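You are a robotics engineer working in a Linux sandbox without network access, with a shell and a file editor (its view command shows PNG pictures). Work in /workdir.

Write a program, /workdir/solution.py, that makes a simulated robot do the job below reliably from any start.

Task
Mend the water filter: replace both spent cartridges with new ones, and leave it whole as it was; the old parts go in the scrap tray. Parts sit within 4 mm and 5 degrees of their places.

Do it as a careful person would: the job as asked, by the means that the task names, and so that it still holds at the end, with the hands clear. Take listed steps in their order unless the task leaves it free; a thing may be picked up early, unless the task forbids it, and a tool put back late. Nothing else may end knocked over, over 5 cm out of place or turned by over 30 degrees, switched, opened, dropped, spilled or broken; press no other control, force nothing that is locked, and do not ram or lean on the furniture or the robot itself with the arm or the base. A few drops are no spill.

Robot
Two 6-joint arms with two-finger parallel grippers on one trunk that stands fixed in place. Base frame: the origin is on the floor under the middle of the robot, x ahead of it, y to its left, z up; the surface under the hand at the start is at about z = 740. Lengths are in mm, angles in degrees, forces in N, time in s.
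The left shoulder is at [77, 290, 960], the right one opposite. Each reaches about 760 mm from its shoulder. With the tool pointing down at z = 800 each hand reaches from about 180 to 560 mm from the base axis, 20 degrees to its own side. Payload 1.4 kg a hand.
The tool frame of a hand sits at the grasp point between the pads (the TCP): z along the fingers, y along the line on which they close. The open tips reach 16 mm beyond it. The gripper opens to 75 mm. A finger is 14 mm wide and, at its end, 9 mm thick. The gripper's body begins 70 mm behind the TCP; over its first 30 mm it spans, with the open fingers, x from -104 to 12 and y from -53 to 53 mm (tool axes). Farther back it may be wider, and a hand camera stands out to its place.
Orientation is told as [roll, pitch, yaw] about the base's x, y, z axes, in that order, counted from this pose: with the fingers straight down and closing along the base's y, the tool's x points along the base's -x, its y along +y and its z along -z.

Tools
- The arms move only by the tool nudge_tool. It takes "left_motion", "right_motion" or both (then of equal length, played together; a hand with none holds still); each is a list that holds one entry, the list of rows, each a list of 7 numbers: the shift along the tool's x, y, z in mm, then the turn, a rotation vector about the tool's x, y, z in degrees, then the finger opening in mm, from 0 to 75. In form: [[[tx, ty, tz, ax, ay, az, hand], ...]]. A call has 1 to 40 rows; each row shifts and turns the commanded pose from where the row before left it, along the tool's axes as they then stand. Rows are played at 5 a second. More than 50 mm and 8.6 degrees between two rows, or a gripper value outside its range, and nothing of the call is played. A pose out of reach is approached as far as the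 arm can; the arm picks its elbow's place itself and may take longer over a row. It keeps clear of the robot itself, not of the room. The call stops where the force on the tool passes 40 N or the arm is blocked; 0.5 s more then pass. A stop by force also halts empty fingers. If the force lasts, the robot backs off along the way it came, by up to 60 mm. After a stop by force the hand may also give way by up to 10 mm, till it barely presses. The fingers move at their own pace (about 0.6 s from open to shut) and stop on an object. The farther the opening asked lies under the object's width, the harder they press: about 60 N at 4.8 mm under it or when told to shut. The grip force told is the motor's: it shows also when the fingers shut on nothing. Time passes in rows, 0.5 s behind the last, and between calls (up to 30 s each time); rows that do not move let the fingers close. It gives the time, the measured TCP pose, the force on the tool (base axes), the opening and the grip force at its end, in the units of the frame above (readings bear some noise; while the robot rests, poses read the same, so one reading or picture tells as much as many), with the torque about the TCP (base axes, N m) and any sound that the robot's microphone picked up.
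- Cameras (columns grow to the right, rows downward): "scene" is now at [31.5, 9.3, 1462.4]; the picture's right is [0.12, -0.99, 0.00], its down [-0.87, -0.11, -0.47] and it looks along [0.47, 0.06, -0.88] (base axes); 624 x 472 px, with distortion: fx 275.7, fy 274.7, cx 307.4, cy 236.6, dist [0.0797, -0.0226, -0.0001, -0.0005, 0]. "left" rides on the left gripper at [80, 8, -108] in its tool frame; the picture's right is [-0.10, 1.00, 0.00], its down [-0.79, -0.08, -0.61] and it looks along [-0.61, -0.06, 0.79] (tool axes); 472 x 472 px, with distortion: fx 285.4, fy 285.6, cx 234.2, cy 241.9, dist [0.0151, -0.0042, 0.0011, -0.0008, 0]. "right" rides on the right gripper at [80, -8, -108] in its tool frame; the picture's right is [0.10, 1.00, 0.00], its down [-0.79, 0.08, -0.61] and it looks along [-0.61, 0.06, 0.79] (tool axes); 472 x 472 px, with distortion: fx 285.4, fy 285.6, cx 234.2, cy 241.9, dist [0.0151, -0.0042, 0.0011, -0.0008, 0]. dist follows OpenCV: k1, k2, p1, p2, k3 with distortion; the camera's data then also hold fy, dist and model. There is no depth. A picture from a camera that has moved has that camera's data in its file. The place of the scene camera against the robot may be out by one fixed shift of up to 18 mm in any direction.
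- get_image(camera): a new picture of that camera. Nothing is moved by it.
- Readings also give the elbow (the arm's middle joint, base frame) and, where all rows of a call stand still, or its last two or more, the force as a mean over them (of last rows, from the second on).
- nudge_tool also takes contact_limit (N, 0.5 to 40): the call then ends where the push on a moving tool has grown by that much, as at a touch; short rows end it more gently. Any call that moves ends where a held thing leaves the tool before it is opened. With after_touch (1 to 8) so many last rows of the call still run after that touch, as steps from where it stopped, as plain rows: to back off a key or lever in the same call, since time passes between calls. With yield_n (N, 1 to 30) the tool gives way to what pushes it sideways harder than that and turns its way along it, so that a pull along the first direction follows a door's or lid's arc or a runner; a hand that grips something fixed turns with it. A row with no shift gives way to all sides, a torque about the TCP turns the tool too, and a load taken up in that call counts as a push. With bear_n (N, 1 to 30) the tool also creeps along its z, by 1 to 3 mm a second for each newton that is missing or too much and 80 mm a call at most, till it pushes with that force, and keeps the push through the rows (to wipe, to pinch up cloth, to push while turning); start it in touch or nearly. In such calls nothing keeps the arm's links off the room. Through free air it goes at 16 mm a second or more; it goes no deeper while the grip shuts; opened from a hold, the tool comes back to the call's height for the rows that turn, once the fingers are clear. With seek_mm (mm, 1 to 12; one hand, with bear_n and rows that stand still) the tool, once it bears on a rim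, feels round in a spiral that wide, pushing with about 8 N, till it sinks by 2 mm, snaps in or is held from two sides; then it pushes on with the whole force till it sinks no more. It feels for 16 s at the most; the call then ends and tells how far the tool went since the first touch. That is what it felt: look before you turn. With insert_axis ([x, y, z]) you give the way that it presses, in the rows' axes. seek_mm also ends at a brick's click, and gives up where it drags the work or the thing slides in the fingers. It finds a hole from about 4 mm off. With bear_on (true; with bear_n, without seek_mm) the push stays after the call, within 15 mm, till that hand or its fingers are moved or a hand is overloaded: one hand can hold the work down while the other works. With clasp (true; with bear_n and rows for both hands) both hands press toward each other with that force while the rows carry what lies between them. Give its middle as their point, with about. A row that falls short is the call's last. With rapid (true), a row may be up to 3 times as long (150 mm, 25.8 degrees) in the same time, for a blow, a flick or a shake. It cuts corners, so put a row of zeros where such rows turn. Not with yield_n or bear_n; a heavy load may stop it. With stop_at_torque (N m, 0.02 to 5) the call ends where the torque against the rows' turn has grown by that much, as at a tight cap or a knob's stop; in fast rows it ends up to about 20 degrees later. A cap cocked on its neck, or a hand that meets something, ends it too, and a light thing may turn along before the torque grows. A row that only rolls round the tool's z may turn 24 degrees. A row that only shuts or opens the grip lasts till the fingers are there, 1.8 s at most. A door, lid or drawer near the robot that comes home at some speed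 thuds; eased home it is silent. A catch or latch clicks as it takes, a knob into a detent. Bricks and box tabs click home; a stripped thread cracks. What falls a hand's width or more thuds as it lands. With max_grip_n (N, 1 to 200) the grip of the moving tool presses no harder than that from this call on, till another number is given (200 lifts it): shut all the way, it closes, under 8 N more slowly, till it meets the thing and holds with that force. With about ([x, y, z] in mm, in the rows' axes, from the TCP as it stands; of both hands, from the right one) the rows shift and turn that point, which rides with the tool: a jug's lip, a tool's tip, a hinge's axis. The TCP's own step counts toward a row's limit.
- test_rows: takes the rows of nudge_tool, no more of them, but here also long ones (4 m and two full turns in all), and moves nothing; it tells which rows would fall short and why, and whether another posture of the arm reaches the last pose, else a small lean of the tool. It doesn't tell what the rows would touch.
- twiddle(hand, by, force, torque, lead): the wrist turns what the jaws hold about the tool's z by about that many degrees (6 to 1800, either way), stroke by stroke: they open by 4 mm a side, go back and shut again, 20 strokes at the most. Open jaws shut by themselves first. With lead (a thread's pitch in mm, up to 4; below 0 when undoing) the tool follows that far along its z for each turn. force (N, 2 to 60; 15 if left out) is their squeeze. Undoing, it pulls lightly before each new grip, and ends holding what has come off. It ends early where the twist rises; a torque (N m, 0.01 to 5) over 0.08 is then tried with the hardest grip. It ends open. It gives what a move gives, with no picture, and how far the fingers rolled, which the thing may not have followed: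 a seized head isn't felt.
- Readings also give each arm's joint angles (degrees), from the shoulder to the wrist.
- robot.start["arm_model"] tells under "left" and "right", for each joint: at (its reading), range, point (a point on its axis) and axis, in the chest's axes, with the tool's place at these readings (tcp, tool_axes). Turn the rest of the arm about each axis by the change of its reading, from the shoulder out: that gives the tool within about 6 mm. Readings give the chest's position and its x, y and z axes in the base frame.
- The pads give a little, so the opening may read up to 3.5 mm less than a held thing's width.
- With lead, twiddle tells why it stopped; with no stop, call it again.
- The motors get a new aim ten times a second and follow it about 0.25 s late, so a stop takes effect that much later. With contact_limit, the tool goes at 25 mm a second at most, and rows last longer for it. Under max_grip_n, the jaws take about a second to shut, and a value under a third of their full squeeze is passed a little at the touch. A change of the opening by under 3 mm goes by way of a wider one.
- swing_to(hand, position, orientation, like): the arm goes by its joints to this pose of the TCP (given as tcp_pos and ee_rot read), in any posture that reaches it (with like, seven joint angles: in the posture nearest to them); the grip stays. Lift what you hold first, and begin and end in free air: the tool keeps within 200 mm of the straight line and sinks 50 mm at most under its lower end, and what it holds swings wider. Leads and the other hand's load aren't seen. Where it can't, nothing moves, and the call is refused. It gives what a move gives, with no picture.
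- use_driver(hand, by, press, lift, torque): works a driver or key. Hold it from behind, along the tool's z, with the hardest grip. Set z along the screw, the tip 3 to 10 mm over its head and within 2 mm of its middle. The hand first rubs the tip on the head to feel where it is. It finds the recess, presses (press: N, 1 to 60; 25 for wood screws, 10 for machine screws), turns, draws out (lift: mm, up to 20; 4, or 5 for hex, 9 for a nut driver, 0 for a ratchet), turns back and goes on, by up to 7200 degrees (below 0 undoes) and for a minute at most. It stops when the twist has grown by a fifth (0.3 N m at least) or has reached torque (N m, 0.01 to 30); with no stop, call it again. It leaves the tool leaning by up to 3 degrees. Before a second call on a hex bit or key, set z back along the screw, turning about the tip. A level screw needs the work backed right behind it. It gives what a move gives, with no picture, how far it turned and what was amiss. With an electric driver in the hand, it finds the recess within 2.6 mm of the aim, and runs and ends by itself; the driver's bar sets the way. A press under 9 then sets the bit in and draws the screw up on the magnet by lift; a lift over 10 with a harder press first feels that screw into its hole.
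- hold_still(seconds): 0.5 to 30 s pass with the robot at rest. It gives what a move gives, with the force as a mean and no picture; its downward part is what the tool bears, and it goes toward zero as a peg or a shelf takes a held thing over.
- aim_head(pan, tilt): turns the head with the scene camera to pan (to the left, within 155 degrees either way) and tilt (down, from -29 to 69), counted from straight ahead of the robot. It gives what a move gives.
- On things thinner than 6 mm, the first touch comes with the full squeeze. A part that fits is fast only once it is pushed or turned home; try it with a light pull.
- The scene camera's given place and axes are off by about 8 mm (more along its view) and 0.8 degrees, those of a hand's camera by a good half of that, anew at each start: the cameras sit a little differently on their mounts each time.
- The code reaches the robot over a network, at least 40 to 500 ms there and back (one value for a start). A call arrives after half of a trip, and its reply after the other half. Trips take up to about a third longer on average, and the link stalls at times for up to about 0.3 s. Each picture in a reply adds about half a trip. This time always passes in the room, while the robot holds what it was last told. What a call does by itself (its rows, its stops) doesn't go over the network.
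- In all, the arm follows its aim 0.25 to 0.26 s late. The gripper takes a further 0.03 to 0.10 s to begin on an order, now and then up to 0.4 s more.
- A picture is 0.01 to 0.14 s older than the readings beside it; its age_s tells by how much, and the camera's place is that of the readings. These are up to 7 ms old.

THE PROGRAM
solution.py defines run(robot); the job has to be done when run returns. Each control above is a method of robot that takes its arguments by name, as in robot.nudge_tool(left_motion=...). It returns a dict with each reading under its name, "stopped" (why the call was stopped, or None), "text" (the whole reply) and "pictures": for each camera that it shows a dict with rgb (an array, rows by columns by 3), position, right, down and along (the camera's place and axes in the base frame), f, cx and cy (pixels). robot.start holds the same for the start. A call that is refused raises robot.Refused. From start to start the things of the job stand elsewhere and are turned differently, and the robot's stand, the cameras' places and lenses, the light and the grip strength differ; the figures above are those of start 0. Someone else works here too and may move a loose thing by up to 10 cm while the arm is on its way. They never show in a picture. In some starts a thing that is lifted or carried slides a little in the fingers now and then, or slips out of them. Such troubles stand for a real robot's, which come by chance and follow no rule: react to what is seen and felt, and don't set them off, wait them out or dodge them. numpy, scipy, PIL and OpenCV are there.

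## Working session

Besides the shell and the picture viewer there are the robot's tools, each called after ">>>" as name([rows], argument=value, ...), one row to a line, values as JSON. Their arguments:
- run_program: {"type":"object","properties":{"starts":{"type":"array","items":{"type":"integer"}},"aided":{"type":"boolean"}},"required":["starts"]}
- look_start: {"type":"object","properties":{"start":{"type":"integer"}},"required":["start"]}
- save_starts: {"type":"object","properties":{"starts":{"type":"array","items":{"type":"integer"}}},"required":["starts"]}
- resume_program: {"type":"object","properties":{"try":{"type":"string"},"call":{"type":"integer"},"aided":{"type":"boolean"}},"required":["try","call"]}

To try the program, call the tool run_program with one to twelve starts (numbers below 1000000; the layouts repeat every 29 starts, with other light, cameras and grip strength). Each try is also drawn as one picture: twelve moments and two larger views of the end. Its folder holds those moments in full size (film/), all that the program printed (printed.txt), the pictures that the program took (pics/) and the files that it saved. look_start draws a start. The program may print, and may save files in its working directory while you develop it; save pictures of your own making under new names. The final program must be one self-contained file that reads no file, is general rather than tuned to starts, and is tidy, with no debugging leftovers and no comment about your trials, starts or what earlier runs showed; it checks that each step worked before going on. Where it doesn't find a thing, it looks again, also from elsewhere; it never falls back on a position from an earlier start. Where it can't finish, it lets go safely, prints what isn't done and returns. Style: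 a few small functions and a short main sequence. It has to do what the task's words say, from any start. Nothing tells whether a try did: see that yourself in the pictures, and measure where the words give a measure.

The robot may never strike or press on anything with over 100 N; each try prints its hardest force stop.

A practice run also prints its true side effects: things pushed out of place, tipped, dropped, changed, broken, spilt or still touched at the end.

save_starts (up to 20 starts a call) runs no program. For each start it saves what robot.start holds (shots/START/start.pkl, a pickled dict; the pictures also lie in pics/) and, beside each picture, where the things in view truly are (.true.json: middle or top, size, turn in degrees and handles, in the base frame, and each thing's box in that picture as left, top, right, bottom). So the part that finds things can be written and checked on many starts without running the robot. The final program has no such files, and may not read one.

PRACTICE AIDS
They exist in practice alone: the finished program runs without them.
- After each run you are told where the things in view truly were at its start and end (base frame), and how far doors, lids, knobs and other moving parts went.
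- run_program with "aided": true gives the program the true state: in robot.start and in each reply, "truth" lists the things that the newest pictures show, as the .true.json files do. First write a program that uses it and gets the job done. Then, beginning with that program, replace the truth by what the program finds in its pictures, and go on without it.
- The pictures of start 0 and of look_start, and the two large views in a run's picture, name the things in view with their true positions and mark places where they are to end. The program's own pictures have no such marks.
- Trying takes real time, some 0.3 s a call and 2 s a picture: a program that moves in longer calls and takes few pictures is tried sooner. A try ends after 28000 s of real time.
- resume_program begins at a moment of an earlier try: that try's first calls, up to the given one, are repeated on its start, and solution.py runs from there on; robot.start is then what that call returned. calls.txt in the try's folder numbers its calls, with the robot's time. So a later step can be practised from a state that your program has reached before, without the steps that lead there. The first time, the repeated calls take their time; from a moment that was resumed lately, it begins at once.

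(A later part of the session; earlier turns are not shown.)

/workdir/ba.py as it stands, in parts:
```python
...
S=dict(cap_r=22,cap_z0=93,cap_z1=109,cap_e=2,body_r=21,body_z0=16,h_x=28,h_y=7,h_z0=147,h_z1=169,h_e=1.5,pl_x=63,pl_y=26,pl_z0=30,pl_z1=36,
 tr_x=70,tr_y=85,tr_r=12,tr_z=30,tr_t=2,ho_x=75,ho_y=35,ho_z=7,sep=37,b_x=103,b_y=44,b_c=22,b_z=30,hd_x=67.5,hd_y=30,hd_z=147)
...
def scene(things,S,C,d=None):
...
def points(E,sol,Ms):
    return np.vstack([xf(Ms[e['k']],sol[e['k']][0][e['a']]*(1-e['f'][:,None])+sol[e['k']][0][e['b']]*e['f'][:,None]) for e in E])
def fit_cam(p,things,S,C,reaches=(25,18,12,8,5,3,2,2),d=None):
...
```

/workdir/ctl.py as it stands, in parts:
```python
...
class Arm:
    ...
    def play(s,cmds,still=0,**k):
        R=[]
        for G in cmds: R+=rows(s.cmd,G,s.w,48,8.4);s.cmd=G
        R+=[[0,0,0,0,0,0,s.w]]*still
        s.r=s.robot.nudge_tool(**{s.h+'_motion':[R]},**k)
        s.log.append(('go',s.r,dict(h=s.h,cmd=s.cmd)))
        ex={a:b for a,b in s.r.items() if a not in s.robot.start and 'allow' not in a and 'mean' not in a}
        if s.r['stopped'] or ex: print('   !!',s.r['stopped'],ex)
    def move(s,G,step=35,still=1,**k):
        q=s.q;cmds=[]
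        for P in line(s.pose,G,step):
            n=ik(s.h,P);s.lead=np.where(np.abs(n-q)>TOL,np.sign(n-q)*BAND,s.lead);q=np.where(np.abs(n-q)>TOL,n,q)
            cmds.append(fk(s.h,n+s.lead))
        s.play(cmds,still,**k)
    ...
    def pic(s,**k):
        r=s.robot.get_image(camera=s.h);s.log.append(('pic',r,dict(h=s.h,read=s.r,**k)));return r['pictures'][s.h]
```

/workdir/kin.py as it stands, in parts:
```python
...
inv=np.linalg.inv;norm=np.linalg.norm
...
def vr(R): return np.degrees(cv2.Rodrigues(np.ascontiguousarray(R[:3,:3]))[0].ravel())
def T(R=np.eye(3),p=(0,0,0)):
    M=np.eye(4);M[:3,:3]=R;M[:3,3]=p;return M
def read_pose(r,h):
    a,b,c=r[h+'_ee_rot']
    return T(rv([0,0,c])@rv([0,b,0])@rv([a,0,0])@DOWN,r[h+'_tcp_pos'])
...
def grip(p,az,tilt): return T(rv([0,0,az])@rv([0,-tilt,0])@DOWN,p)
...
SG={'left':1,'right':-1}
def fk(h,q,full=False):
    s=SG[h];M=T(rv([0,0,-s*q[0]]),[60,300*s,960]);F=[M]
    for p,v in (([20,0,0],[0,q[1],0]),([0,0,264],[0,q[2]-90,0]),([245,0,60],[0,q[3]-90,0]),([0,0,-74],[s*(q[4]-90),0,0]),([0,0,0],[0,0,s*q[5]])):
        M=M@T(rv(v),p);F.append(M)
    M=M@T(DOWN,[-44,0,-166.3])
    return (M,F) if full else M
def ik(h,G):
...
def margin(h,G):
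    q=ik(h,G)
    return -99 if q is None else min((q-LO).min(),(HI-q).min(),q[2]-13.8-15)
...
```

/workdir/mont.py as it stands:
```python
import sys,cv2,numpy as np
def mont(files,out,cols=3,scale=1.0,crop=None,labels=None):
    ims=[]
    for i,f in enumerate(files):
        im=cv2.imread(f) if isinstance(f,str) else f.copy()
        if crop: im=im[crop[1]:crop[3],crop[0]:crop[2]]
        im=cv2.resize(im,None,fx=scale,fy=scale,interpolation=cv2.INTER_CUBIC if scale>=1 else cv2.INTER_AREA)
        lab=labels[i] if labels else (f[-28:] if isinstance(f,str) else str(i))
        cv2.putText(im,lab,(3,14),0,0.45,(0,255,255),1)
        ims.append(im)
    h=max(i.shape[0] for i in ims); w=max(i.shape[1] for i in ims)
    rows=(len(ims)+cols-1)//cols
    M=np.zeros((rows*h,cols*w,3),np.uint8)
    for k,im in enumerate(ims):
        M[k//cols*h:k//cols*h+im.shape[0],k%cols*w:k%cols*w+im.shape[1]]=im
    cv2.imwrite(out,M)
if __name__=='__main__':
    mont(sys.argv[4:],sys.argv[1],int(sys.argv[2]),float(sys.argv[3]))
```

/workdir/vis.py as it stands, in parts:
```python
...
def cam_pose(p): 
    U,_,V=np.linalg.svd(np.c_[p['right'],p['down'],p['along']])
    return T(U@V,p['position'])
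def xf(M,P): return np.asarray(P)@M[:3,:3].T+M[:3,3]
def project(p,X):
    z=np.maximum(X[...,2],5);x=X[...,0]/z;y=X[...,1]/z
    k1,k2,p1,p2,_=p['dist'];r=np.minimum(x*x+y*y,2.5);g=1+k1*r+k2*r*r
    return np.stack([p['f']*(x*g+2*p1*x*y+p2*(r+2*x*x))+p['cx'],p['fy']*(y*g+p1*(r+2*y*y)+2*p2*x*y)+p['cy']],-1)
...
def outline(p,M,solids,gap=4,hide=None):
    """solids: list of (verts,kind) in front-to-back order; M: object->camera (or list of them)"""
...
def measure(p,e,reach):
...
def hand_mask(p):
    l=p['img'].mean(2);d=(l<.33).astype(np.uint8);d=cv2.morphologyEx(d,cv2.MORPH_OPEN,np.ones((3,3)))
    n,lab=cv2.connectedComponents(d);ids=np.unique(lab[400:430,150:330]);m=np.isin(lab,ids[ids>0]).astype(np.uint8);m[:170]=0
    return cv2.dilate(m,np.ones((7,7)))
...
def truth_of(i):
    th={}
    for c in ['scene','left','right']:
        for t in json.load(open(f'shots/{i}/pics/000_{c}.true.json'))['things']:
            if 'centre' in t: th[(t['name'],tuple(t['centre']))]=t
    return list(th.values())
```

>>> run_program(starts=[10,24,13], aided=true)

```text
start 10: the program ran to its end; ended at 314 s after 244 calls; force stops 0; side effects: none; picture: runs/005_start10/film.png
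truly, at the start (base frame, mm): water filter middle [392.0, -17.0, 828.0], turned -67.0 degrees; filter hood middle [388.0, 4.0, 839.0], turned -67.0 degrees; fresh cartridge middle [319.0, 254.0, 794.0], turned 171.0 degrees; fresh cartridge middle [302.0, 154.0, 794.0], turned 13.0 degrees; spent cartridge middle [373.0, 38.0, 825.0], turned -67.0 degrees; spent cartridge middle [402.0, -30.0, 825.0], turned -67.0 degrees; filter scrap top [385.0, -240.0, 744.0], turned -90.0 degrees; cartridge holder middle [420.0, 200.0, 751.0], turned -90.0 degrees; scrap tray middle [385.0, -240.0, 755.0], turned -90.0 degrees; filter leaflet middle [601.0, -17.0, 873.0], turned -90.0 degrees
truly, at the end (base frame, mm): water filter middle [392.0, -17.0, 828.0], turned -67.0 degrees; filter hood middle [388.0, 4.0, 839.0], turned -67.0 degrees; fresh cartridge middle [319.0, 254.0, 794.0], turned 171.0 degrees; fresh cartridge middle [302.0, 154.0, 794.0], turned 13.0 degrees; spent cartridge middle [373.0, 38.0, 825.0], turned -67.0 degrees; spent cartridge middle [402.0, -30.0, 825.0], turned -67.0 degrees; filter scrap top [385.0, -240.0, 744.0], turned -90.0 degrees; scrap tray middle [385.0, -240.0, 755.0], turned -90.0 degrees; cartridge holder middle [420.0, 200.0, 751.0], turned -90.0 degrees
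(2.7, 1.2), (0.9, 0.3)]
right [(4.1, 1.0), (1.5, 0.7), (0.6, 0.4)]
right [(1.8, 0.6), (1.3, 0.5), (1.3, 0.3), (1.5, 0.2), (1.0, 0.3)]
right [(1.3, 0.5), (1.1, 0.8), (1.3, 0.2), (0.9, 0.1)]
right [(2.4, 0.6), (1.0, 0.6), (1.5, 0.6), (1.3, 0.2), (0.5, 0.2)]
right [(1.3, 0.3), (1.7, 0.5), (1.4, 0.5), (0.9, 0.4)]
right [(2.1, 0.6), (1.7, 0.2), (1.9, 0.5), (0.8, 0.3)]
right [(3.8, 1.0), (1.9, 0.6), (1.4, 0.4), (2.4, 0.2), (1.2, 0.3), (1.4, 0.3), (1.8, 0.3), (1.0, 0.2), (1.1, 0.2)]
right [(1.7, 0.3), (2.0, 0.5), (1.6, 0.4), (1.5, 0.5), (0.9, 0.3)]
right [(2.6, 0.2), (1.7, 0.4), (1.9, 0.3), (0.8, 0.1)]
right [(0.7, 1.0), (0.6, 0.7), (1.1, 0.3), (0.8, 0.2)]
right [(1.3, 0.3), (0.9, 0.5), (0.8, 0.4)]
right [(1.7, 0.2), (1.1, 0.2), (1.3, 0.2), (1.4, 0.4), (1.2, 0.3), (0.9, 0.4)]
right [(1.5, 0.6), (1.8, 0.3), (2.8, 0.7), (0.8, 0.4)]
right [(3.2, 0.6), (0.6, 0.6), (0.6, 0.3)]
      [ 0.   0.  -0.3 -0.2 -0.3  0.3] [-0.3  1.   1.   0.8 -0.6  0.6]
      [-0.   0.1 -0.4 -0.3 -0.1 -0.4] [-0.3  1.  -0.7  0.8 -0.8  0.9]
      [ 0.1  0.  -0.1 -0.2  0.2 -0.1] [-0.3  1.  -1.  -0.6 -0.8 -0.4]
      [-0.1 -0.  -0.  -0.2  0.2 -0.1] [ 0.2  1.  -1.  -0.6 -0.8 -0.4]
      [ 0.1  0.  -0.   0.   0.2  0.1] [-0.2  1.  -1.  -0.6 -0.8 -0.4]
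left [(3.1, 0.6), (2.8, 0.7), (1.3, 0.5), (1.8, 0.3), (0.1, 0.2)]
left [(1.7, 0.6), (1.4, 0.5), (1.2, 0.4), (0.9, 0.5)]
left [(1.7, 0.9), (1.4, 0.7), (0.9, 0.3)]
left [(3.0, 1.0), (2.1, 0.6), (1.4, 0.2), (1.6, 0.4), (1.8, 0.6), (2.0, 0.6), (1.9, 0.4), (1.0, 0.2)]
left [(3.5, 0.8), (1.5, 0.4), (1.3, 0.4), (1.9, 0.5), (1.3, 0.4), (1.1, 0.3), (0.7, 0.2)]
left [(1.7, 0.7), (1.4, 0.3), (0.8, 0.3)]
left [(1.1, 0.6), (1.2, 0.4), (1.4, 0.7), (1.3, 0.4), (1.3, 0.4), (1.4, 0.4), (1.4, 0.4), (1.5, 0.4), (1.5, 0.4)]
left [(1.4, 0.6), (1.0, 0.3)]
left [(5.4, 0.9), (4.6, 0.7), (1.6, 0.4), (1.5, 0.5), (2.2, 0.3), (0.8, 0.3)]
left [(4.4, 0.5), (0.8, 0.4)]
left [(2.2, 0.6), (2.3, 0.4), (1.2, 0.4), (1.3, 0.4), (3.7, 0.6), (2.6, 0.5), (1.9, 0.3), (1.5, 0.3), (0.7, 0.2)]
left [(1.8, 0.5), (1.2, 0.3), (1.7, 0.4), (1.7, 0.3), (0.8, 0.3)]
left [(3.7, 0.6), (3.0, 0.4), (3.0, 0.5), (3.0, 0.7), (2.3, 0.6), (1.0, 0.4)]
left [(3.2, 0.6), (1.0, 0.5), (0.9, 0.2)]
left [(2.0, 0.5), (1.5, 0.5), (0.6, 0.3)]
left [(1.5, 0.4), (0.6, 0.5)]
left [(1.8, 0.4), (2.1, 0.4), (1.0, 0.2)]
left [(2.1, 0.4), (0.9, 0.4)]
left [(1.3, 0.8), (1.1, 1.0), (0.2, 0.3)]
left [(1.5, 0.6), (1.8, 0.6), (0.8, 0.5)]
left [(3.2, 0.3), (1.0, 0.3)]
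left [(2.0, 0.7), (1.5, 0.5), (1.8, 0.5), (1.3, 0.3), (0.6, 0.1)]

start 24: the program ran to its end; ended at 301 s after 241 calls; force stops 0; side effects: none; picture: runs/005_start24/film.png
truly, at the start (base frame, mm): water filter middle [396.0, -24.0, 828.0], turned -81.0 degrees; filter hood middle [397.0, -2.0, 839.0], turned -81.0 degrees; fresh cartridge middle [512.0, 190.0, 794.0], turned 24.0 degrees; fresh cartridge middle [400.0, 155.0, 794.0], turned 110.0 degrees; spent cartridge middle [391.0, 34.0, 825.0], turned -81.0 degrees; spent cartridge middle [403.0, -39.0, 825.0], turned -81.0 degrees; filter scrap top [435.0, -240.0, 744.0], turned -90.0 degrees; scrap tray middle [435.0, -240.0, 755.0], turned -90.0 degrees; filter leaflet middle [663.0, -34.0, 873.0], turned -88.0 degrees; cartridge holder middle [470.0, 200.0, 751.0], turned -90.0 degrees
truly, at the end (base frame, mm): water filter middle [396.0, -24.0, 828.0], turned -81.0 degrees; filter hood middle [397.0, -2.0, 839.0], turned -81.0 degrees; fresh cartridge middle [512.0, 190.0, 794.0], turned 24.0 degrees; fresh cartridge middle [400.0, 155.0, 794.0], turned 110.0 degrees; spent cartridge middle [391.0, 34.0, 825.0], turned -81.0 degrees; spent cartridge middle [403.0, -39.0, 825.0], turned -81.0 degrees; filter scrap top [435.0, -240.0, 744.0], turned -90.0 degrees; scrap tray middle [435.0, -240.0, 755.0], turned -90.0 degrees; cartridge holder middle [470.0, 200.0, 751.0], turned -90.0 degrees
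.5), (1.4, 0.4), (2.0, 0.4), (1.0, 0.4), (1.4, 0.4)]
right [(1.6, 0.3), (0.8, 0.6), (2.0, 0.3), (1.7, 0.3), (3.3, 0.7), (1.2, 0.3), (3.3, 0.5), (3.2, 0.3), (1.9, 0.3)]
right [(2.2, 0.5), (2.8, 0.7), (2.5, 0.5), (1.1, 0.1), (0.9, 0.1)]
right [(1.2, 0.6), (0.7, 0.4)]
right [(1.5, 0.5), (2.3, 0.5), (0.5, 0.3)]
right [(4.4, 0.8), (3.4, 0.7), (1.6, 0.4), (1.0, 0.1)]
right [(0.6, 0.3)]
right [(1.2, 0.2), (1.2, 0.2), (1.2, 0.2), (1.1, 0.2), (1.1, 0.5), (1.4, 0.5), (1.2, 0.3), (1.3, 0.3), (1.2, 0.4)]
right [(2.5, 1.6), (1.7, 0.6), (2.0, 0.6), (1.8, 0.3), (0.8, 0.3)]
right [(0.9, 0.3)]
right [(2.5, 0.2), (1.1, 0.4), (1.6, 0.4), (0.6, 0.2)]
right [(3.5, 1.0), (1.3, 0.6), (1.6, 0.5), (0.9, 0.3)]
right [(2.0, 0.9), (2.4, 0.5), (1.7, 0.4), (3.8, 0.3), (2.8, 0.3), (2.6, 0.3), (2.5, 0.3), (2.0, 0.4), (2.1, 0.6)]
right [(3.8, 0.5), (1.4, 0.8), (1.4, 0.6), (1.7, 0.3), (2.6, 0.7), (1.4, 0.4), (1.2, 0.4), (1.3, 0.3), (0.8, 0.2)]
right [(0.3, 0.6), (1.6, 0.4), (0.4, 0.3)]
right [(3.9, 0.4), (1.4, 0.6), (1.6, 0.4), (1.1, 0.3), (0.7, 0.3)]
right [(0.6, 0.0)]
right [(1.8, 0.5), (0.9, 0.7), (1.0, 0.3), (1.1, 0.3), (1.1, 0.3), (1.1, 0.3), (1.2, 0.3), (1.3, 0.3), (1.3, 0.3)]
right [(4.7, 0.9), (4.2, 1.0), (0.4, 0.2)]
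right [(2.3, 0.7), (1.8, 0.4), (1.3, 0.3), (0.2, 0.2)]
      [-0.   0.3 -0.5  0.5  0.1 -0. ] [ 0.3  1.  -1.   0.8  0.6 -0.6]
left [(0.4, 0.4)]
left [(4.2, 0.7), (2.6, 0.5), (0.6, 0.1)]
left [(0.9, 0.1)]
left [(1.0, 0.3), (2.0, 0.4), (2.4, 0.7), (1.6, 0.4), (1.1, 0.1), (1.0, 0.2)]
left [(3.1, 0.7), (1.3, 0.5), (1.6, 0.5), (1.7, 0.3), (2.3, 0.5), (1.1, 0.3), (0.9, 0.3)]
left [(0.3, 0.4)]
left [(1.4, 0.0), (1.3, 0.6), (1.2, 0.4), (1.5, 0.4), (1.6, 0.4), (2.0, 0.4), (1.6, 0.3), (1.2, 0.2), (1.0, 0.2)]
left [(1.6, 0.6), (1.9, 0.4), (2.4, 0.5), (1.3, 0.4), (1.1, 0.3), (1.2, 0.3), (1.3, 0.3), (1.4, 0.3), (1.5, 0.3)]
left [(1.9, 0.8), (0.3, 0.3)]
left [(2.6, 0.9), (2.4, 0.8), (1.2, 0.2), (0.9, 0.3)]
left [(0.4, 0.5)]
left [(1.2, 0.6), (1.0, 0.4)]
left [(2.9, 1.0), (4.1, 1.1), (0.7, 0.5), (2.9, 0.6), (3.4, 0.8), (2.3, 0.3), (0.5, 0.3)]
left [(1.5, 0.4), (1.3, 0.5), (1.2, 0.5), (1.1, 0.1), (0.8, 0.2)]
left [(1.4, 0.2), (1.6, 0.3), (1.6, 0.4), (1.2, 0.4), (1.4, 0.4), (1.5, 0.5), (1.2, 0.2), (2.1, 0.5), (0.7, 0.1)]
left [(2.1, 0.5), (1.2, 0.4), (0.6, 0.1)]
left [(2.2, 0.1), (1.5, 0.3), (3.0, 0.6), (0.8, 0.1)]
left [(0.9, 0.4)]
left [(2.5, 0.5), (0.6, 0.3)]
left [(0.8, 0.5)]
left [(2.6, 0.8), (1.5, 0.2), (1.4, 0.3), (1.1, 0.2), (1.2, 0.3), (0.8, 0.1)]
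left [(2.5, 0.2), (0.8, 0.4)]

start 13: the program ran to its end; ended at 286 s after 252 calls; force stops 0; side effects: none; picture: runs/005_start13/film.png
truly, at the start (base frame, mm): water filter middle [432.0, -50.0, 828.0], turned -86.0 degrees; filter hood middle [436.0, -28.0, 839.0], turned -86.0 degrees; fresh cartridge middle [385.0, 206.0, 794.0], turned -62.0 degrees; fresh cartridge middle [393.0, 109.0, 794.0], turned 9.0 degrees; spent cartridge middle [433.0, 9.0, 825.0], turned -86.0 degrees; spent cartridge middle [438.0, -65.0, 825.0], turned -86.0 degrees; filter scrap top [435.0, -290.0, 744.0], turned -90.0 degrees; cartridge holder middle [470.0, 150.0, 751.0], turned -90.0 degrees; scrap tray middle [435.0, -290.0, 755.0], turned -90.0 degrees; filter leaflet middle [668.0, -86.0, 873.0], turned -90.0 degrees
truly, at the end (base frame, mm): water filter middle [432.0, -50.0, 828.0], turned -86.0 degrees; filter hood middle [436.0, -28.0, 839.0], turned -86.0 degrees; fresh cartridge middle [385.0, 206.0, 794.0], turned -62.0 degrees; fresh cartridge middle [393.0, 109.0, 794.0], turned 9.0 degrees; spent cartridge middle [433.0, 9.0, 825.0], turned -86.0 degrees; spent cartridge middle [438.0, -65.0, 825.0], turned -86.0 degrees; filter scrap top [435.0, -290.0, 744.0], turned -90.0 degrees; scrap tray middle [435.0, -290.0, 755.0], turned -90.0 degrees; cartridge holder middle [470.0, 150.0, 751.0], turned -90.0 degrees
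.4)]
right [(0.8, 0.7), (1.4, 0.5), (1.1, 0.2), (1.2, 0.2), (1.3, 0.2), (1.3, 0.2), (1.7, 0.5), (0.7, 0.3)]
right [(1.9, 0.5), (1.5, 0.5), (0.9, 0.1)]
right [(2.0, 0.6), (2.8, 0.5), (1.8, 0.6), (2.0, 0.5), (1.9, 0.5), (1.1, 0.1), (1.0, 0.3), (1.2, 0.3), (1.3, 0.4)]
right [(1.4, 0.5), (1.1, 0.6), (0.5, 0.5)]
right [(1.7, 0.5), (1.7, 0.5), (1.9, 0.4), (1.5, 0.2), (1.8, 0.3), (1.5, 0.2), (1.8, 0.3), (1.4, 0.3), (1.3, 0.3)]
right [(2.5, 0.3), (0.6, 0.2)]
right [(1.9, 0.3), (0.9, 0.4)]
right [(0.7, 0.6), (1.3, 0.7), (1.9, 0.2), (0.9, 0.3)]
right [(2.2, 0.7), (1.1, 0.5), (1.5, 0.4), (1.2, 0.3), (1.2, 0.3), (1.2, 0.3), (0.4, 0.1)]
right [(1.1, 0.1), (1.3, 0.4), (1.0, 0.3), (1.4, 0.2), (1.4, 0.1), (1.3, 0.4), (1.1, 0.3), (1.1, 0.3), (0.6, 0.1)]
right [(2.0, 0.6), (1.8, 0.6), (1.2, 0.3), (0.9, 0.3)]
right [(1.7, 0.4), (2.2, 0.6), (1.4, 0.5), (1.4, 0.4), (1.8, 0.6), (1.3, 0.4), (1.3, 0.3), (0.7, 0.3)]
right [(0.8, 0.7), (1.2, 0.8), (1.1, 0.3), (1.2, 0.3), (1.1, 0.4), (1.0, 0.4), (1.0, 0.4), (0.8, 0.3)]
      [ 0.1 -0.1 -0.4  0.1  0.2  0.7] [ 0.3 -1.   1.  -0.8  0.6  0.6]
      [ 0.1 -0.  -0.2  0.1  0.1 -0.3] [ 0.3 -1.1 -0.7 -0.8  0.6  1.1]
      [ 0.1  0.1 -0.2  0.1  0.1 -0.4] [ 0.4 -1.1 -0.9 -0.8  0.6  1.1]
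      [ 0.1 -0.  -0.1  0.1  0.1 -0.2] [ 0.4 -1.1 -1.1 -0.8  0.6 -0.4]
left [(3.4, 0.9), (1.5, 0.4), (0.8, 0.5), (0.5, 0.3)]
left [(0.9, 0.5)]
left [(4.0, 0.4), (3.1, 0.6), (2.9, 0.7), (3.2, 0.6), (1.1, 0.4), (2.5, 0.5), (2.7, 0.6), (2.4, 0.5), (1.2, 0.3)]
left [(2.5, 1.3), (1.2, 0.8), (1.7, 0.5), (1.0, 0.3), (0.9, 0.2)]
left [(1.2, 0.6), (0.7, 0.3)]
left [(3.2, 0.8), (2.4, 0.6), (1.3, 0.3), (1.6, 0.2), (1.4, 0.3), (1.4, 0.4), (1.3, 0.1), (0.4, 0.2)]
left [(0.5, 0.9), (1.5, 0.7), (2.0, 0.5), (1.6, 0.4), (1.2, 0.2), (1.1, 0.2), (1.0, 0.2)]
left [(0.8, 0.7), (1.8, 0.4), (2.1, 0.6), (1.2, 0.4), (0.4, 0.3)]
left [(4.2, 0.7), (1.2, 0.5), (0.7, 0.3)]
left [(2.2, 0.6), (0.4, 0.2)]
left [(2.2, 0.8), (2.3, 0.4), (1.0, 0.1)]
left [(2.4, 0.3), (1.3, 0.3), (2.5, 0.6), (2.2, 0.5), (1.2, 0.3), (1.6, 0.2), (1.3, 0.2), (1.4, 0.2), (1.3, 0.2)]
left [(1.4, 1.0), (0.8, 0.5), (0.7, 0.4)]
left [(1.1, 0.7), (0.6, 0.3)]
left [(0.5, 0.6), (0.3, 0.2)]
left [(1.1, 0.8), (1.1, 0.6), (0.9, 0.5), (0.7, 0.2)]
left [(4.0, 1.1), (2.2, 0.5), (1.4, 0.4), (2.5, 0.5), (2.1, 0.4), (2.9, 0.6), (0.7, 0.3)]
left [(1.2, 0.7), (2.9, 0.7), (2.8, 0.6), (0.7, 0.1)]
left [(1.7, 0.8), (2.1, 0.6), (1.2, 0.3), (1.0, 0.2), (0.9, 0.2)]
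left [(1.1, 0.4), (0.7, 0.3)]
left [(0.9, 0.4)]
left [(1.0, 0.8), (0.9, 0.5)]
```

```bash
cd /workdir; cat > ba2.py <<'E'
from ba import *
import sys
def load(runs):
    P=[]
    for run,i in runs:
        L=pickle.load(open(f'runs/{run}/log.pkl','rb'));hist={'left':[],'right':[]}
        for tag,r,k in L:
            if tag in('go','swing'): hist[k['h']].append(ik(k['h'],read_pose(r,k['h'])));last=r
            if tag=='pic':
                p=r['pictures'][k['h']];P.append(dict(p=p,h=k['h'],i=i,run=run,read=read_pose(last,k['h']),hist=list(hist[k['h']]),k={a:b for a,b in k.items() if a!='read'}))
    return P
def robust_cam(p,th,S):
    best=None;C0=cam_pose(p)
    for v in [(0,0),(3,3),(-3,3),(3,-3),(-3,-3)]:
        C,E,sc,sd=fit_cam(p,th,S,C0@T(rv([*v,0])))
        if best is None or sc>best[1]: best=(C,sc)
        if sc>.72: break
    return best
if __name__=='__main__':
    P=load([('005_start10',10),('005_start24',24),('005_start13',13)])
    TH={i:truth_of(i) for i in(10,24,13)};DD={i:np.zeros((len(TH[i]),3)) for i in TH}
    S['h_z0']=151
    for e in P: e['C'],e['sc']=robust_cam(e['p'],TH[e['i']],S);e['hide']=hand_mask(e['p'])
    print(np.sort([e['sc'] for e in P]).round(2)*100)
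    P=[e for e in P if e['sc']>.55]
    keys=[k for k in S if k[:2] not in('b_','hd')]
    off_i={};n=len(keys)
    for i in TH: off_i[i]=n;n+=3*len(TH[i])
    for it in range(5):
        H=np.zeros((n,n));g=np.zeros(n);res=[]
        for e in P:
            p,th,d=e['p'],TH[e['i']],DD[e['i']]
            e['C'],_,e['sc'],e['sd']=fit_cam(p,th,S,e['C'],(3,2),d);C=e['C']
            sol,Ms=scene(th,S,C,d);E=outline(p,Ms,sol,hide=e['hide'])
            for x in E: x['off'],x['w']=measure(p,x,3)
            nn,off,w=[np.concatenate([x[k] for x in E]) for k in('n','off','w')]
            X=points(E,sol,Ms);q=project(p,X);df=lambda Y:((project(p,Y)-q)*nn).sum(1)*10
            Jc=np.array([df(xf(inv(M),X)) for M in [T(p=np.eye(3)[i]*.1) for i in range(3)]+[T(rv(np.eye(3)[i]*.1)) for i in range(3)]]).T
            Js=np.zeros((len(X),n))
            for j,k in enumerate(keys): Js[:,j]=df(points(E,*scene(th,{**S,k:S[k]+.1},C,d)))
            for j in range(d.size):
                if th[j//3]['name'] in('water filter','spent cartridge','filter leaflet'): continue
                d2=d.copy();d2.flat[j]+=.1;Js[:,off_i[e['i']]+j]=df(points(E,[s for s in sol],scene(th,S,C,d2)[1]))
            u=w/(1+(off/.7)**2);A=(Jc.T*u)@Jc+np.eye(6)*1e-3;B=(Jc.T*u)@Js
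            H+=(Js.T*u)@Js-B.T@np.linalg.solve(A,B);g+=(Js.T*u)@off-B.T@np.linalg.solve(A,(Jc.T*u)@off);res+=list(np.abs(off[w>.3]))
        pr=np.r_[np.full(len(keys),1.),np.full(n-len(keys),300.)];x0=np.r_[np.zeros(len(keys)),np.concatenate([DD[i].ravel() for i in TH])]
        x=np.linalg.solve(H+np.diag(pr),g-pr*x0)
        for j,k in enumerate(keys): S[k]=round(S[k]+x[j],2)
        for i in TH: DD[i]+=x[off_i[i]:off_i[i]+DD[i].size].reshape(-1,3)
        print(it,np.median(res).round(3))
    print({k:float(v) for k,v in S.items()});print([np.abs(d).max(0) for d in DD.values()])
    for e in P: e['cam']=cam_pose(e['p']);del e['p'],e['hide']
    pickle.dump((S,P),open('ba2.pkl','wb'))
E
time python ba2.py
```

```text
[69. 72. 72. 72. 73. 73. 73. 74. 74. 74. 75. 75. 75. 75. 76. 76. 76. 76. 76. 76. 76. 77. 77. 77. 77. 77. 77. 78. 78. 78. 78. 78. 78. 78. 79. 79. 79. 79. 80. 80. 80. 80.
 80. 80. 80. 80. 80. 80. 81. 81. 81. 81. 81. 81. 81. 81. 81. 81. 81. 81. 81. 81. 82. 82. 82. 82. 82. 82. 82. 82. 82. 82. 83. 83. 83. 83. 83. 83. 83. 83. 83. 84. 84. 84.
 84. 84. 84. 84. 84. 84. 84. 85. 85. 85. 85. 85. 85. 85. 85. 85. 85. 85. 86. 86. 86. 86. 86. 87. 87. 87. 87. 87. 87. 88. 88. 88. 88. 88. 88. 88. 89. 89. 89. 90. 90. 91.
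 91. 91. 92. 93. 94. 95.]
0 0.416
1 0.254
2 0.225
3 0.222
4 0.22
{'cap_r': 21.47, 'cap_z0': 89.92, 'cap_z1': 106.74, 'cap_e': 2.31, 'body_r': 21.72, 'body_z0': 14.07, 'h_x': 29.4, 'h_y': 6.47, 'h_z0': 148.61, 'h_z1': 165.96, 'h_e': 0.65, 'pl_x': 63.42, 'pl_y': 25.84, 'pl_z0': 27.97, 'pl_z1': 37.61, 'tr_x': 70.49, 'tr_y': 85.43, 'tr_r': 13.47, 'tr_z': 26.74, 'tr_t': 2.65, 'ho_x': 75.58, 'ho_y': 35.59, 'ho_z': 2.87, 'sep': 36.96, 'b_x': 103.0, 'b_y': 44.0, 'b_c': 22.0, 'b_z': 30.0, 'hd_x': 67.5, 'hd_y': 30.0, 'hd_z': 147.0}
[array([0.1, 0.1, 0.2]), array([0. , 0.2, 0.2]), array([0.2, 0.2, 0.2])]
real	3m12.902s
user	4m5.574s
sys	0m2.086s
```

```bash
cd /workdir; cat > an2.py <<'E'
from kin import *
np.set_printoptions(precision=2)
S,P=pickle.load(open('ba2.pkl','rb'))
def axes(h,q):
    M,F=fk(h,q,True);s=SG[h]
    A=np.array([F[0][:3,2]*-s,F[1][:3,1],F[2][:3,1],F[3][:3,1],F[4][:3,0]*s,F[5][:3,2]*s]);Pt=np.array([f[:3,3] for f in F])
    return M,A,Pt
def grav(h,q):
    M,A,Pt=axes(h,q);com=[(Pt[1]+Pt[2])/2,(Pt[2]+Pt[3])/2,(Pt[3]+Pt[4])/2,Pt[4],M[:3,3]+M[:3,:3]@[-35,0,-95]];m=[1.4,1.,.45,.35,.8]
    return np.array([sum(m[k]*9.81e-3*np.cross(com[k]-Pt[j],[0,0,-1])@A[j] for k in range(max(j-1,0),5)) for j in range(6)])
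def lastdir(hist):
    d=np.zeros(6);pos=hist[0].copy()
    for q in hist[1:]: pos=np.clip(pos,q-.3,q+.3)
    return (pos-hist[-1])/.3
if __name__=='__main__':
  for i in (10,24,13):
    for h in SG:
        E=[e for e in P if e['i']==i and e['h']==h];Y=[];B={k:[] for k in('mount','off','grav','sgn','dir','gain','base')}
        for e in E:
            C=e['C'].copy();C[2,3]+=2.2;q=ik(h,e['read']);M,A,Pt=axes(h,q);c=e['cam'];o=c[:3,3]+c[:3,2]*150
            D=C@inv(c);W=np.r_[1,1,1,3,3,3]
            Y.append(np.r_[D[:3,:3]@o+D[:3,3]-o,vr(D)]*W);Jq=np.c_[np.cross(A,o-Pt)*np.pi/180,A].T*W[:,None];R=c[:3,:3]
            B['mount'].append(np.block([[R,np.cross(R.T,o-c[:3,3]).T*np.pi/180],[0*R,R]])*W[:,None]);B['off'].append(Jq);g=grav(h,q)
            R=np.eye(3);B['base'].append(np.block([[R,np.cross(R.T,o-Pt[0]).T*np.pi/180],[0*R,R]])*W[:,None])
            B['grav'].append(Jq*g);B['sgn'].append(Jq*np.tanh(g/.05));B['dir'].append(Jq*lastdir(e['hist']));B['gain'].append(Jq*np.radians(q-[0,0,90,45,90,0]))
        Y=np.concatenate(Y);print(i,h,len(E),'raw',np.sqrt((Y.reshape(-1,6)**2).mean(0))/W)
        for ks in (['mount','off'],['mount','off','base'],['mount','off','gain'],['mount','off','dir'],['mount','off','grav'],['mount','off','grav','sgn'],['mount','off','grav','sgn','dir','base']):
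            A=np.hstack([np.vstack(B[k]) for k in ks]);pr=np.r_[[1/5]*3,[1/.5]*3,[1/3]*(A.shape[1]-6)]*.5
            x=np.linalg.solve(A.T@A+np.diag(pr**2),A.T@Y);r=(Y-A@x).reshape(-1,6)
            print('   ',ks[2:],np.sqrt((r**2).mean(0))/W)
        print(x.reshape(-1,6))
E
python an2.py
```

```text
10 left 22 raw [3.25 3.92 9.24 0.84 1.27 0.55]
    [] [0.68 0.59 0.62 0.17 0.13 0.16]
    ['base'] [0.48 0.54 0.32 0.15 0.1  0.13]
    ['gain'] [0.69 0.57 0.63 0.14 0.13 0.16]
    ['dir'] [0.69 0.48 0.62 0.15 0.13 0.14]
    ['grav'] [0.63 0.6  0.6  0.12 0.12 0.15]
    ['grav', 'sgn'] [0.62 0.59 0.59 0.13 0.11 0.15]
    ['grav', 'sgn', 'dir', 'base'] [0.36 0.42 0.33 0.09 0.09 0.1 ]
[[ 0.92 -1.91  8.5  -0.43  0.44  0.34]
 [-0.31  0.19  0.06  0.13 -2.63 -0.75]
 [ 0.    0.02  0.05 -0.11  2.83 -0.  ]
 [ 0.    0.19  0.06  0.1  -0.16 -0.08]
 [ 0.14  0.01 -0.    0.03  0.04  0.04]
 [ 2.44  3.08 -0.76  0.33 -0.76  0.31]]
10 right 22 raw [8.91 6.74 5.8  1.12 1.09 0.66]
    [] [0.84 0.96 1.45 0.32 0.24 0.18]
    ['base'] [0.51 0.55 0.34 0.12 0.09 0.12]
    ['gain'] [0.88 0.81 1.11 0.28 0.22 0.2 ]
    ['dir'] [0.74 0.93 1.23 0.32 0.24 0.16]
    ['grav'] [0.72 1.07 0.85 0.33 0.24 0.17]
    ['grav', 'sgn'] [0.66 1.05 0.85 0.33 0.25 0.17]
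    ['grav', 'sgn', 'dir', 'base'] [0.32 0.47 0.29 0.08 0.09 0.09]
[[-4.58  3.18 11.93 -0.37 -0.16 -0.06]
 [-0.3   0.44 -0.5  -1.08 -1.73 -1.01]
 [ 0.    0.05  0.24 -0.08 -0.51  0.01]
 [ 0.    0.44 -0.5   0.08  0.14  0.17]
 [ 0.11  0.03  0.01  0.02  0.08  0.01]
 [-3.98 -1.57 -1.38 -0.01 -1.62 -0.3 ]]
24 left 22 raw [3.25 8.79 6.63 1.84 0.46 0.7 ]
    [] [0.82 0.75 1.26 0.19 0.18 0.18]
    ['base'] [0.61 0.52 0.45 0.11 0.1  0.16]
    ['gain'] [0.75 0.65 0.56 0.17 0.16 0.19]
    ['dir'] [0.73 0.73 1.02 0.22 0.18 0.13]
    ['grav'] [0.7  0.77 0.6  0.2  0.15 0.16]
    ['grav', 'sgn'] [0.68 0.77 0.6  0.21 0.16 0.14]
    ['grav', 'sgn', 'dir', 'base'] [0.39 0.44 0.36 0.08 0.09 0.1 ]
[[-4.79 -3.58  7.87 -0.16 -0.25 -0.05]
 [-0.18  0.19  0.11 -0.79 -2.04 -0.47]
 [ 0.    0.03 -0.06  0.35  0.93 -0.  ]
 [ 0.    0.19  0.11 -0.02  0.02  0.13]
 [ 0.13 -0.01  0.02  0.05  0.07  0.06]
 [-3.59  2.06 -0.75  0.05 -0.89  0.18]]
24 right 22 raw [12.75  4.24  4.83  5.61  2.57  1.98]
    [] [1.45 1.49 1.59 0.27 0.17 0.18]
    ['base'] [0.56 0.81 0.67 0.16 0.11 0.17]
    ['gain'] [0.87 1.1  0.94 0.27 0.24 0.24]
    ['dir'] [1.34 1.2  1.43 0.25 0.15 0.15]
    ['grav'] [1.35 1.44 0.74 0.25 0.18 0.18]
    ['grav', 'sgn'] [1.36 1.39 0.76 0.25 0.17 0.18]
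    ['grav', 'sgn', 'dir', 'base'] [0.39 0.4  0.54 0.11 0.1  0.1 ]
[[ 2.64  4.36  8.79  0.1  -0.24 -0.34]
 [ 0.62  0.14 -0.68  1.06  5.34 -1.48]
 [ 0.    0.04  0.28 -0.08  0.21  0.  ]
 [ 0.    0.14 -0.68  0.04  0.12  0.07]
 [ 0.19  0.04 -0.07  0.02  0.04  0.06]
 [ 4.37  6.89 -1.41  0.17 -0.8   0.62]]
13 left 22 raw [1.95 4.16 2.98 2.04 1.33 2.74]
    [] [1.03 1.24 1.28 0.18 0.15 0.21]
    ['base'] [0.7  0.76 0.47 0.15 0.14 0.19]
    ['gain'] [0.94 0.77 0.73 0.2  0.14 0.24]
    ['dir'] [0.67 0.91 1.17 0.17 0.11 0.1 ]
    ['grav'] [0.92 1.17 0.7  0.2  0.14 0.21]
    ['grav', 'sgn'] [0.89 1.18 0.7  0.19 0.13 0.21]
    ['grav', 'sgn', 'dir', 'base'] [0.25 0.29 0.38 0.09 0.08 0.08]
[[-1.4  -1.18  0.66 -0.04 -0.28 -0.06]
 [ 0.    0.27 -0.24  2.45  0.32 -2.71]
 [ 0.    0.03  0.03  0.46  0.96 -0.  ]
 [ 0.    0.27 -0.24  0.06  0.04  0.03]
 [ 0.19  0.01 -0.02  0.05  0.09  0.08]
 [ 8.02 -2.18 -2.78 -0.22 -0.83 -0.  ]]
13 right 22 raw [3.53 4.63 1.29 1.47 0.69 1.76]
    [] [0.83 0.89 0.89 0.13 0.12 0.16]
    ['base'] [0.53 0.76 0.5  0.12 0.14 0.16]
    ['gain'] [0.88 0.76 0.78 0.12 0.13 0.16]
    ['dir'] [0.8  0.53 0.57 0.12 0.15 0.11]
    ['grav'] [0.78 0.8  0.77 0.12 0.15 0.16]
    ['grav', 'sgn'] [0.77 0.79 0.76 0.12 0.15 0.15]
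    ['grav', 'sgn', 'dir', 'base'] [0.38 0.42 0.33 0.1  0.13 0.09]
[[ 4.33  2.75  1.6   0.29  0.2   0.09]
 [-0.05  0.15  0.63 -0.7  -1.61  2.08]
 [ 0.    0.05 -0.12  0.33  0.65  0.02]
 [ 0.    0.15  0.63  0.06  0.02  0.17]
 [ 0.17  0.03  0.01  0.02  0.07 -0.  ]
 [ 1.03 -4.22  1.19 -0.16 -0.96 -0.05]]
```

```bash
cd /workdir
cat > solution.py <<'E'
import sys;sys.path.insert(0,'/workdir')
from ctl import *
def run(robot):
    log=[('start',robot.start,{})]
    A={h:Arm(robot,h,log) for h in SG};L,R=A['left'],A['right']
    for h in SG:
        a=A[h];a.move(grip([330,SG[h]*200,1000],0,20))
        for w in (75,60,44,25,0,75):
            a.w=w;a.play([],5);a.pic(w=w)
    R.move(grip([300,-230,1060],60,45))
    for az,t in ((0,30),(-45,30),(-90,30),(30,30),(-20,60)):
        G=grip([350,40,1000],az,t)
        if margin('left',G)<1: print('skip',az,t);continue
        L.move(G);R.play([],1);R.pic();log.append(('scene',robot.get_image(camera='scene'),{}))
    pickle.dump(log,open('log.pkl','wb'))
E
```

```text
(no output)
```

>>> run_program(starts=[13], aided=true)

```text
start 13: the program ran to its end; ended at 51 s after 47 calls; force stops 0; side effects: none; picture: runs/006_start13/film.png
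truly, at the start (base frame, mm): water filter middle [432.0, -50.0, 828.0], turned -86.0 degrees; filter hood middle [436.0, -28.0, 839.0], turned -86.0 degrees; fresh cartridge middle [385.0, 206.0, 794.0], turned -62.0 degrees; fresh cartridge middle [393.0, 109.0, 794.0], turned 9.0 degrees; spent cartridge middle [433.0, 9.0, 825.0], turned -86.0 degrees; spent cartridge middle [438.0, -65.0, 825.0], turned -86.0 degrees; filter scrap top [435.0, -290.0, 744.0], turned -90.0 degrees; cartridge holder middle [470.0, 150.0, 751.0], turned -90.0 degrees; scrap tray middle [435.0, -290.0, 755.0], turned -90.0 degrees; filter leaflet middle [668.0, -86.0, 873.0], turned -90.0 degrees
truly, at the end (base frame, mm): water filter middle [432.0, -50.0, 828.0], turned -86.0 degrees; filter hood middle [436.0, -28.0, 839.0], turned -86.0 degrees; fresh cartridge middle [385.0, 206.0, 794.0], turned -62.0 degrees; fresh cartridge middle [393.0, 109.0, 794.0], turned 9.0 degrees; spent cartridge middle [433.0, 9.0, 825.0], turned -86.0 degrees; spent cartridge middle [438.0, -65.0, 825.0], turned -86.0 degrees; filter scrap top [435.0, -290.0, 744.0], turned -90.0 degrees; cartridge holder middle [470.0, 150.0, 751.0], turned -90.0 degrees; scrap tray middle [435.0, -290.0, 755.0], turned -90.0 degrees; filter leaflet middle [668.0, -86.0, 873.0], turned -90.0 degrees
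```

```bash
cd /workdir; python -c "
from mont import *
import glob
f=sorted(glob.glob('runs/006_start13/pics/*_right.png'));g=sorted(glob.glob('runs/006_start13/pics/*_left.png'))
ims=[(255*(cv2.imread(x)/255.)**.6).astype(np.uint8) for x in f[7:12]+[f[3],f[5],g[5]]]
mont(ims,'v/a.png',4,1.0)"
```

```text
(no output)
```

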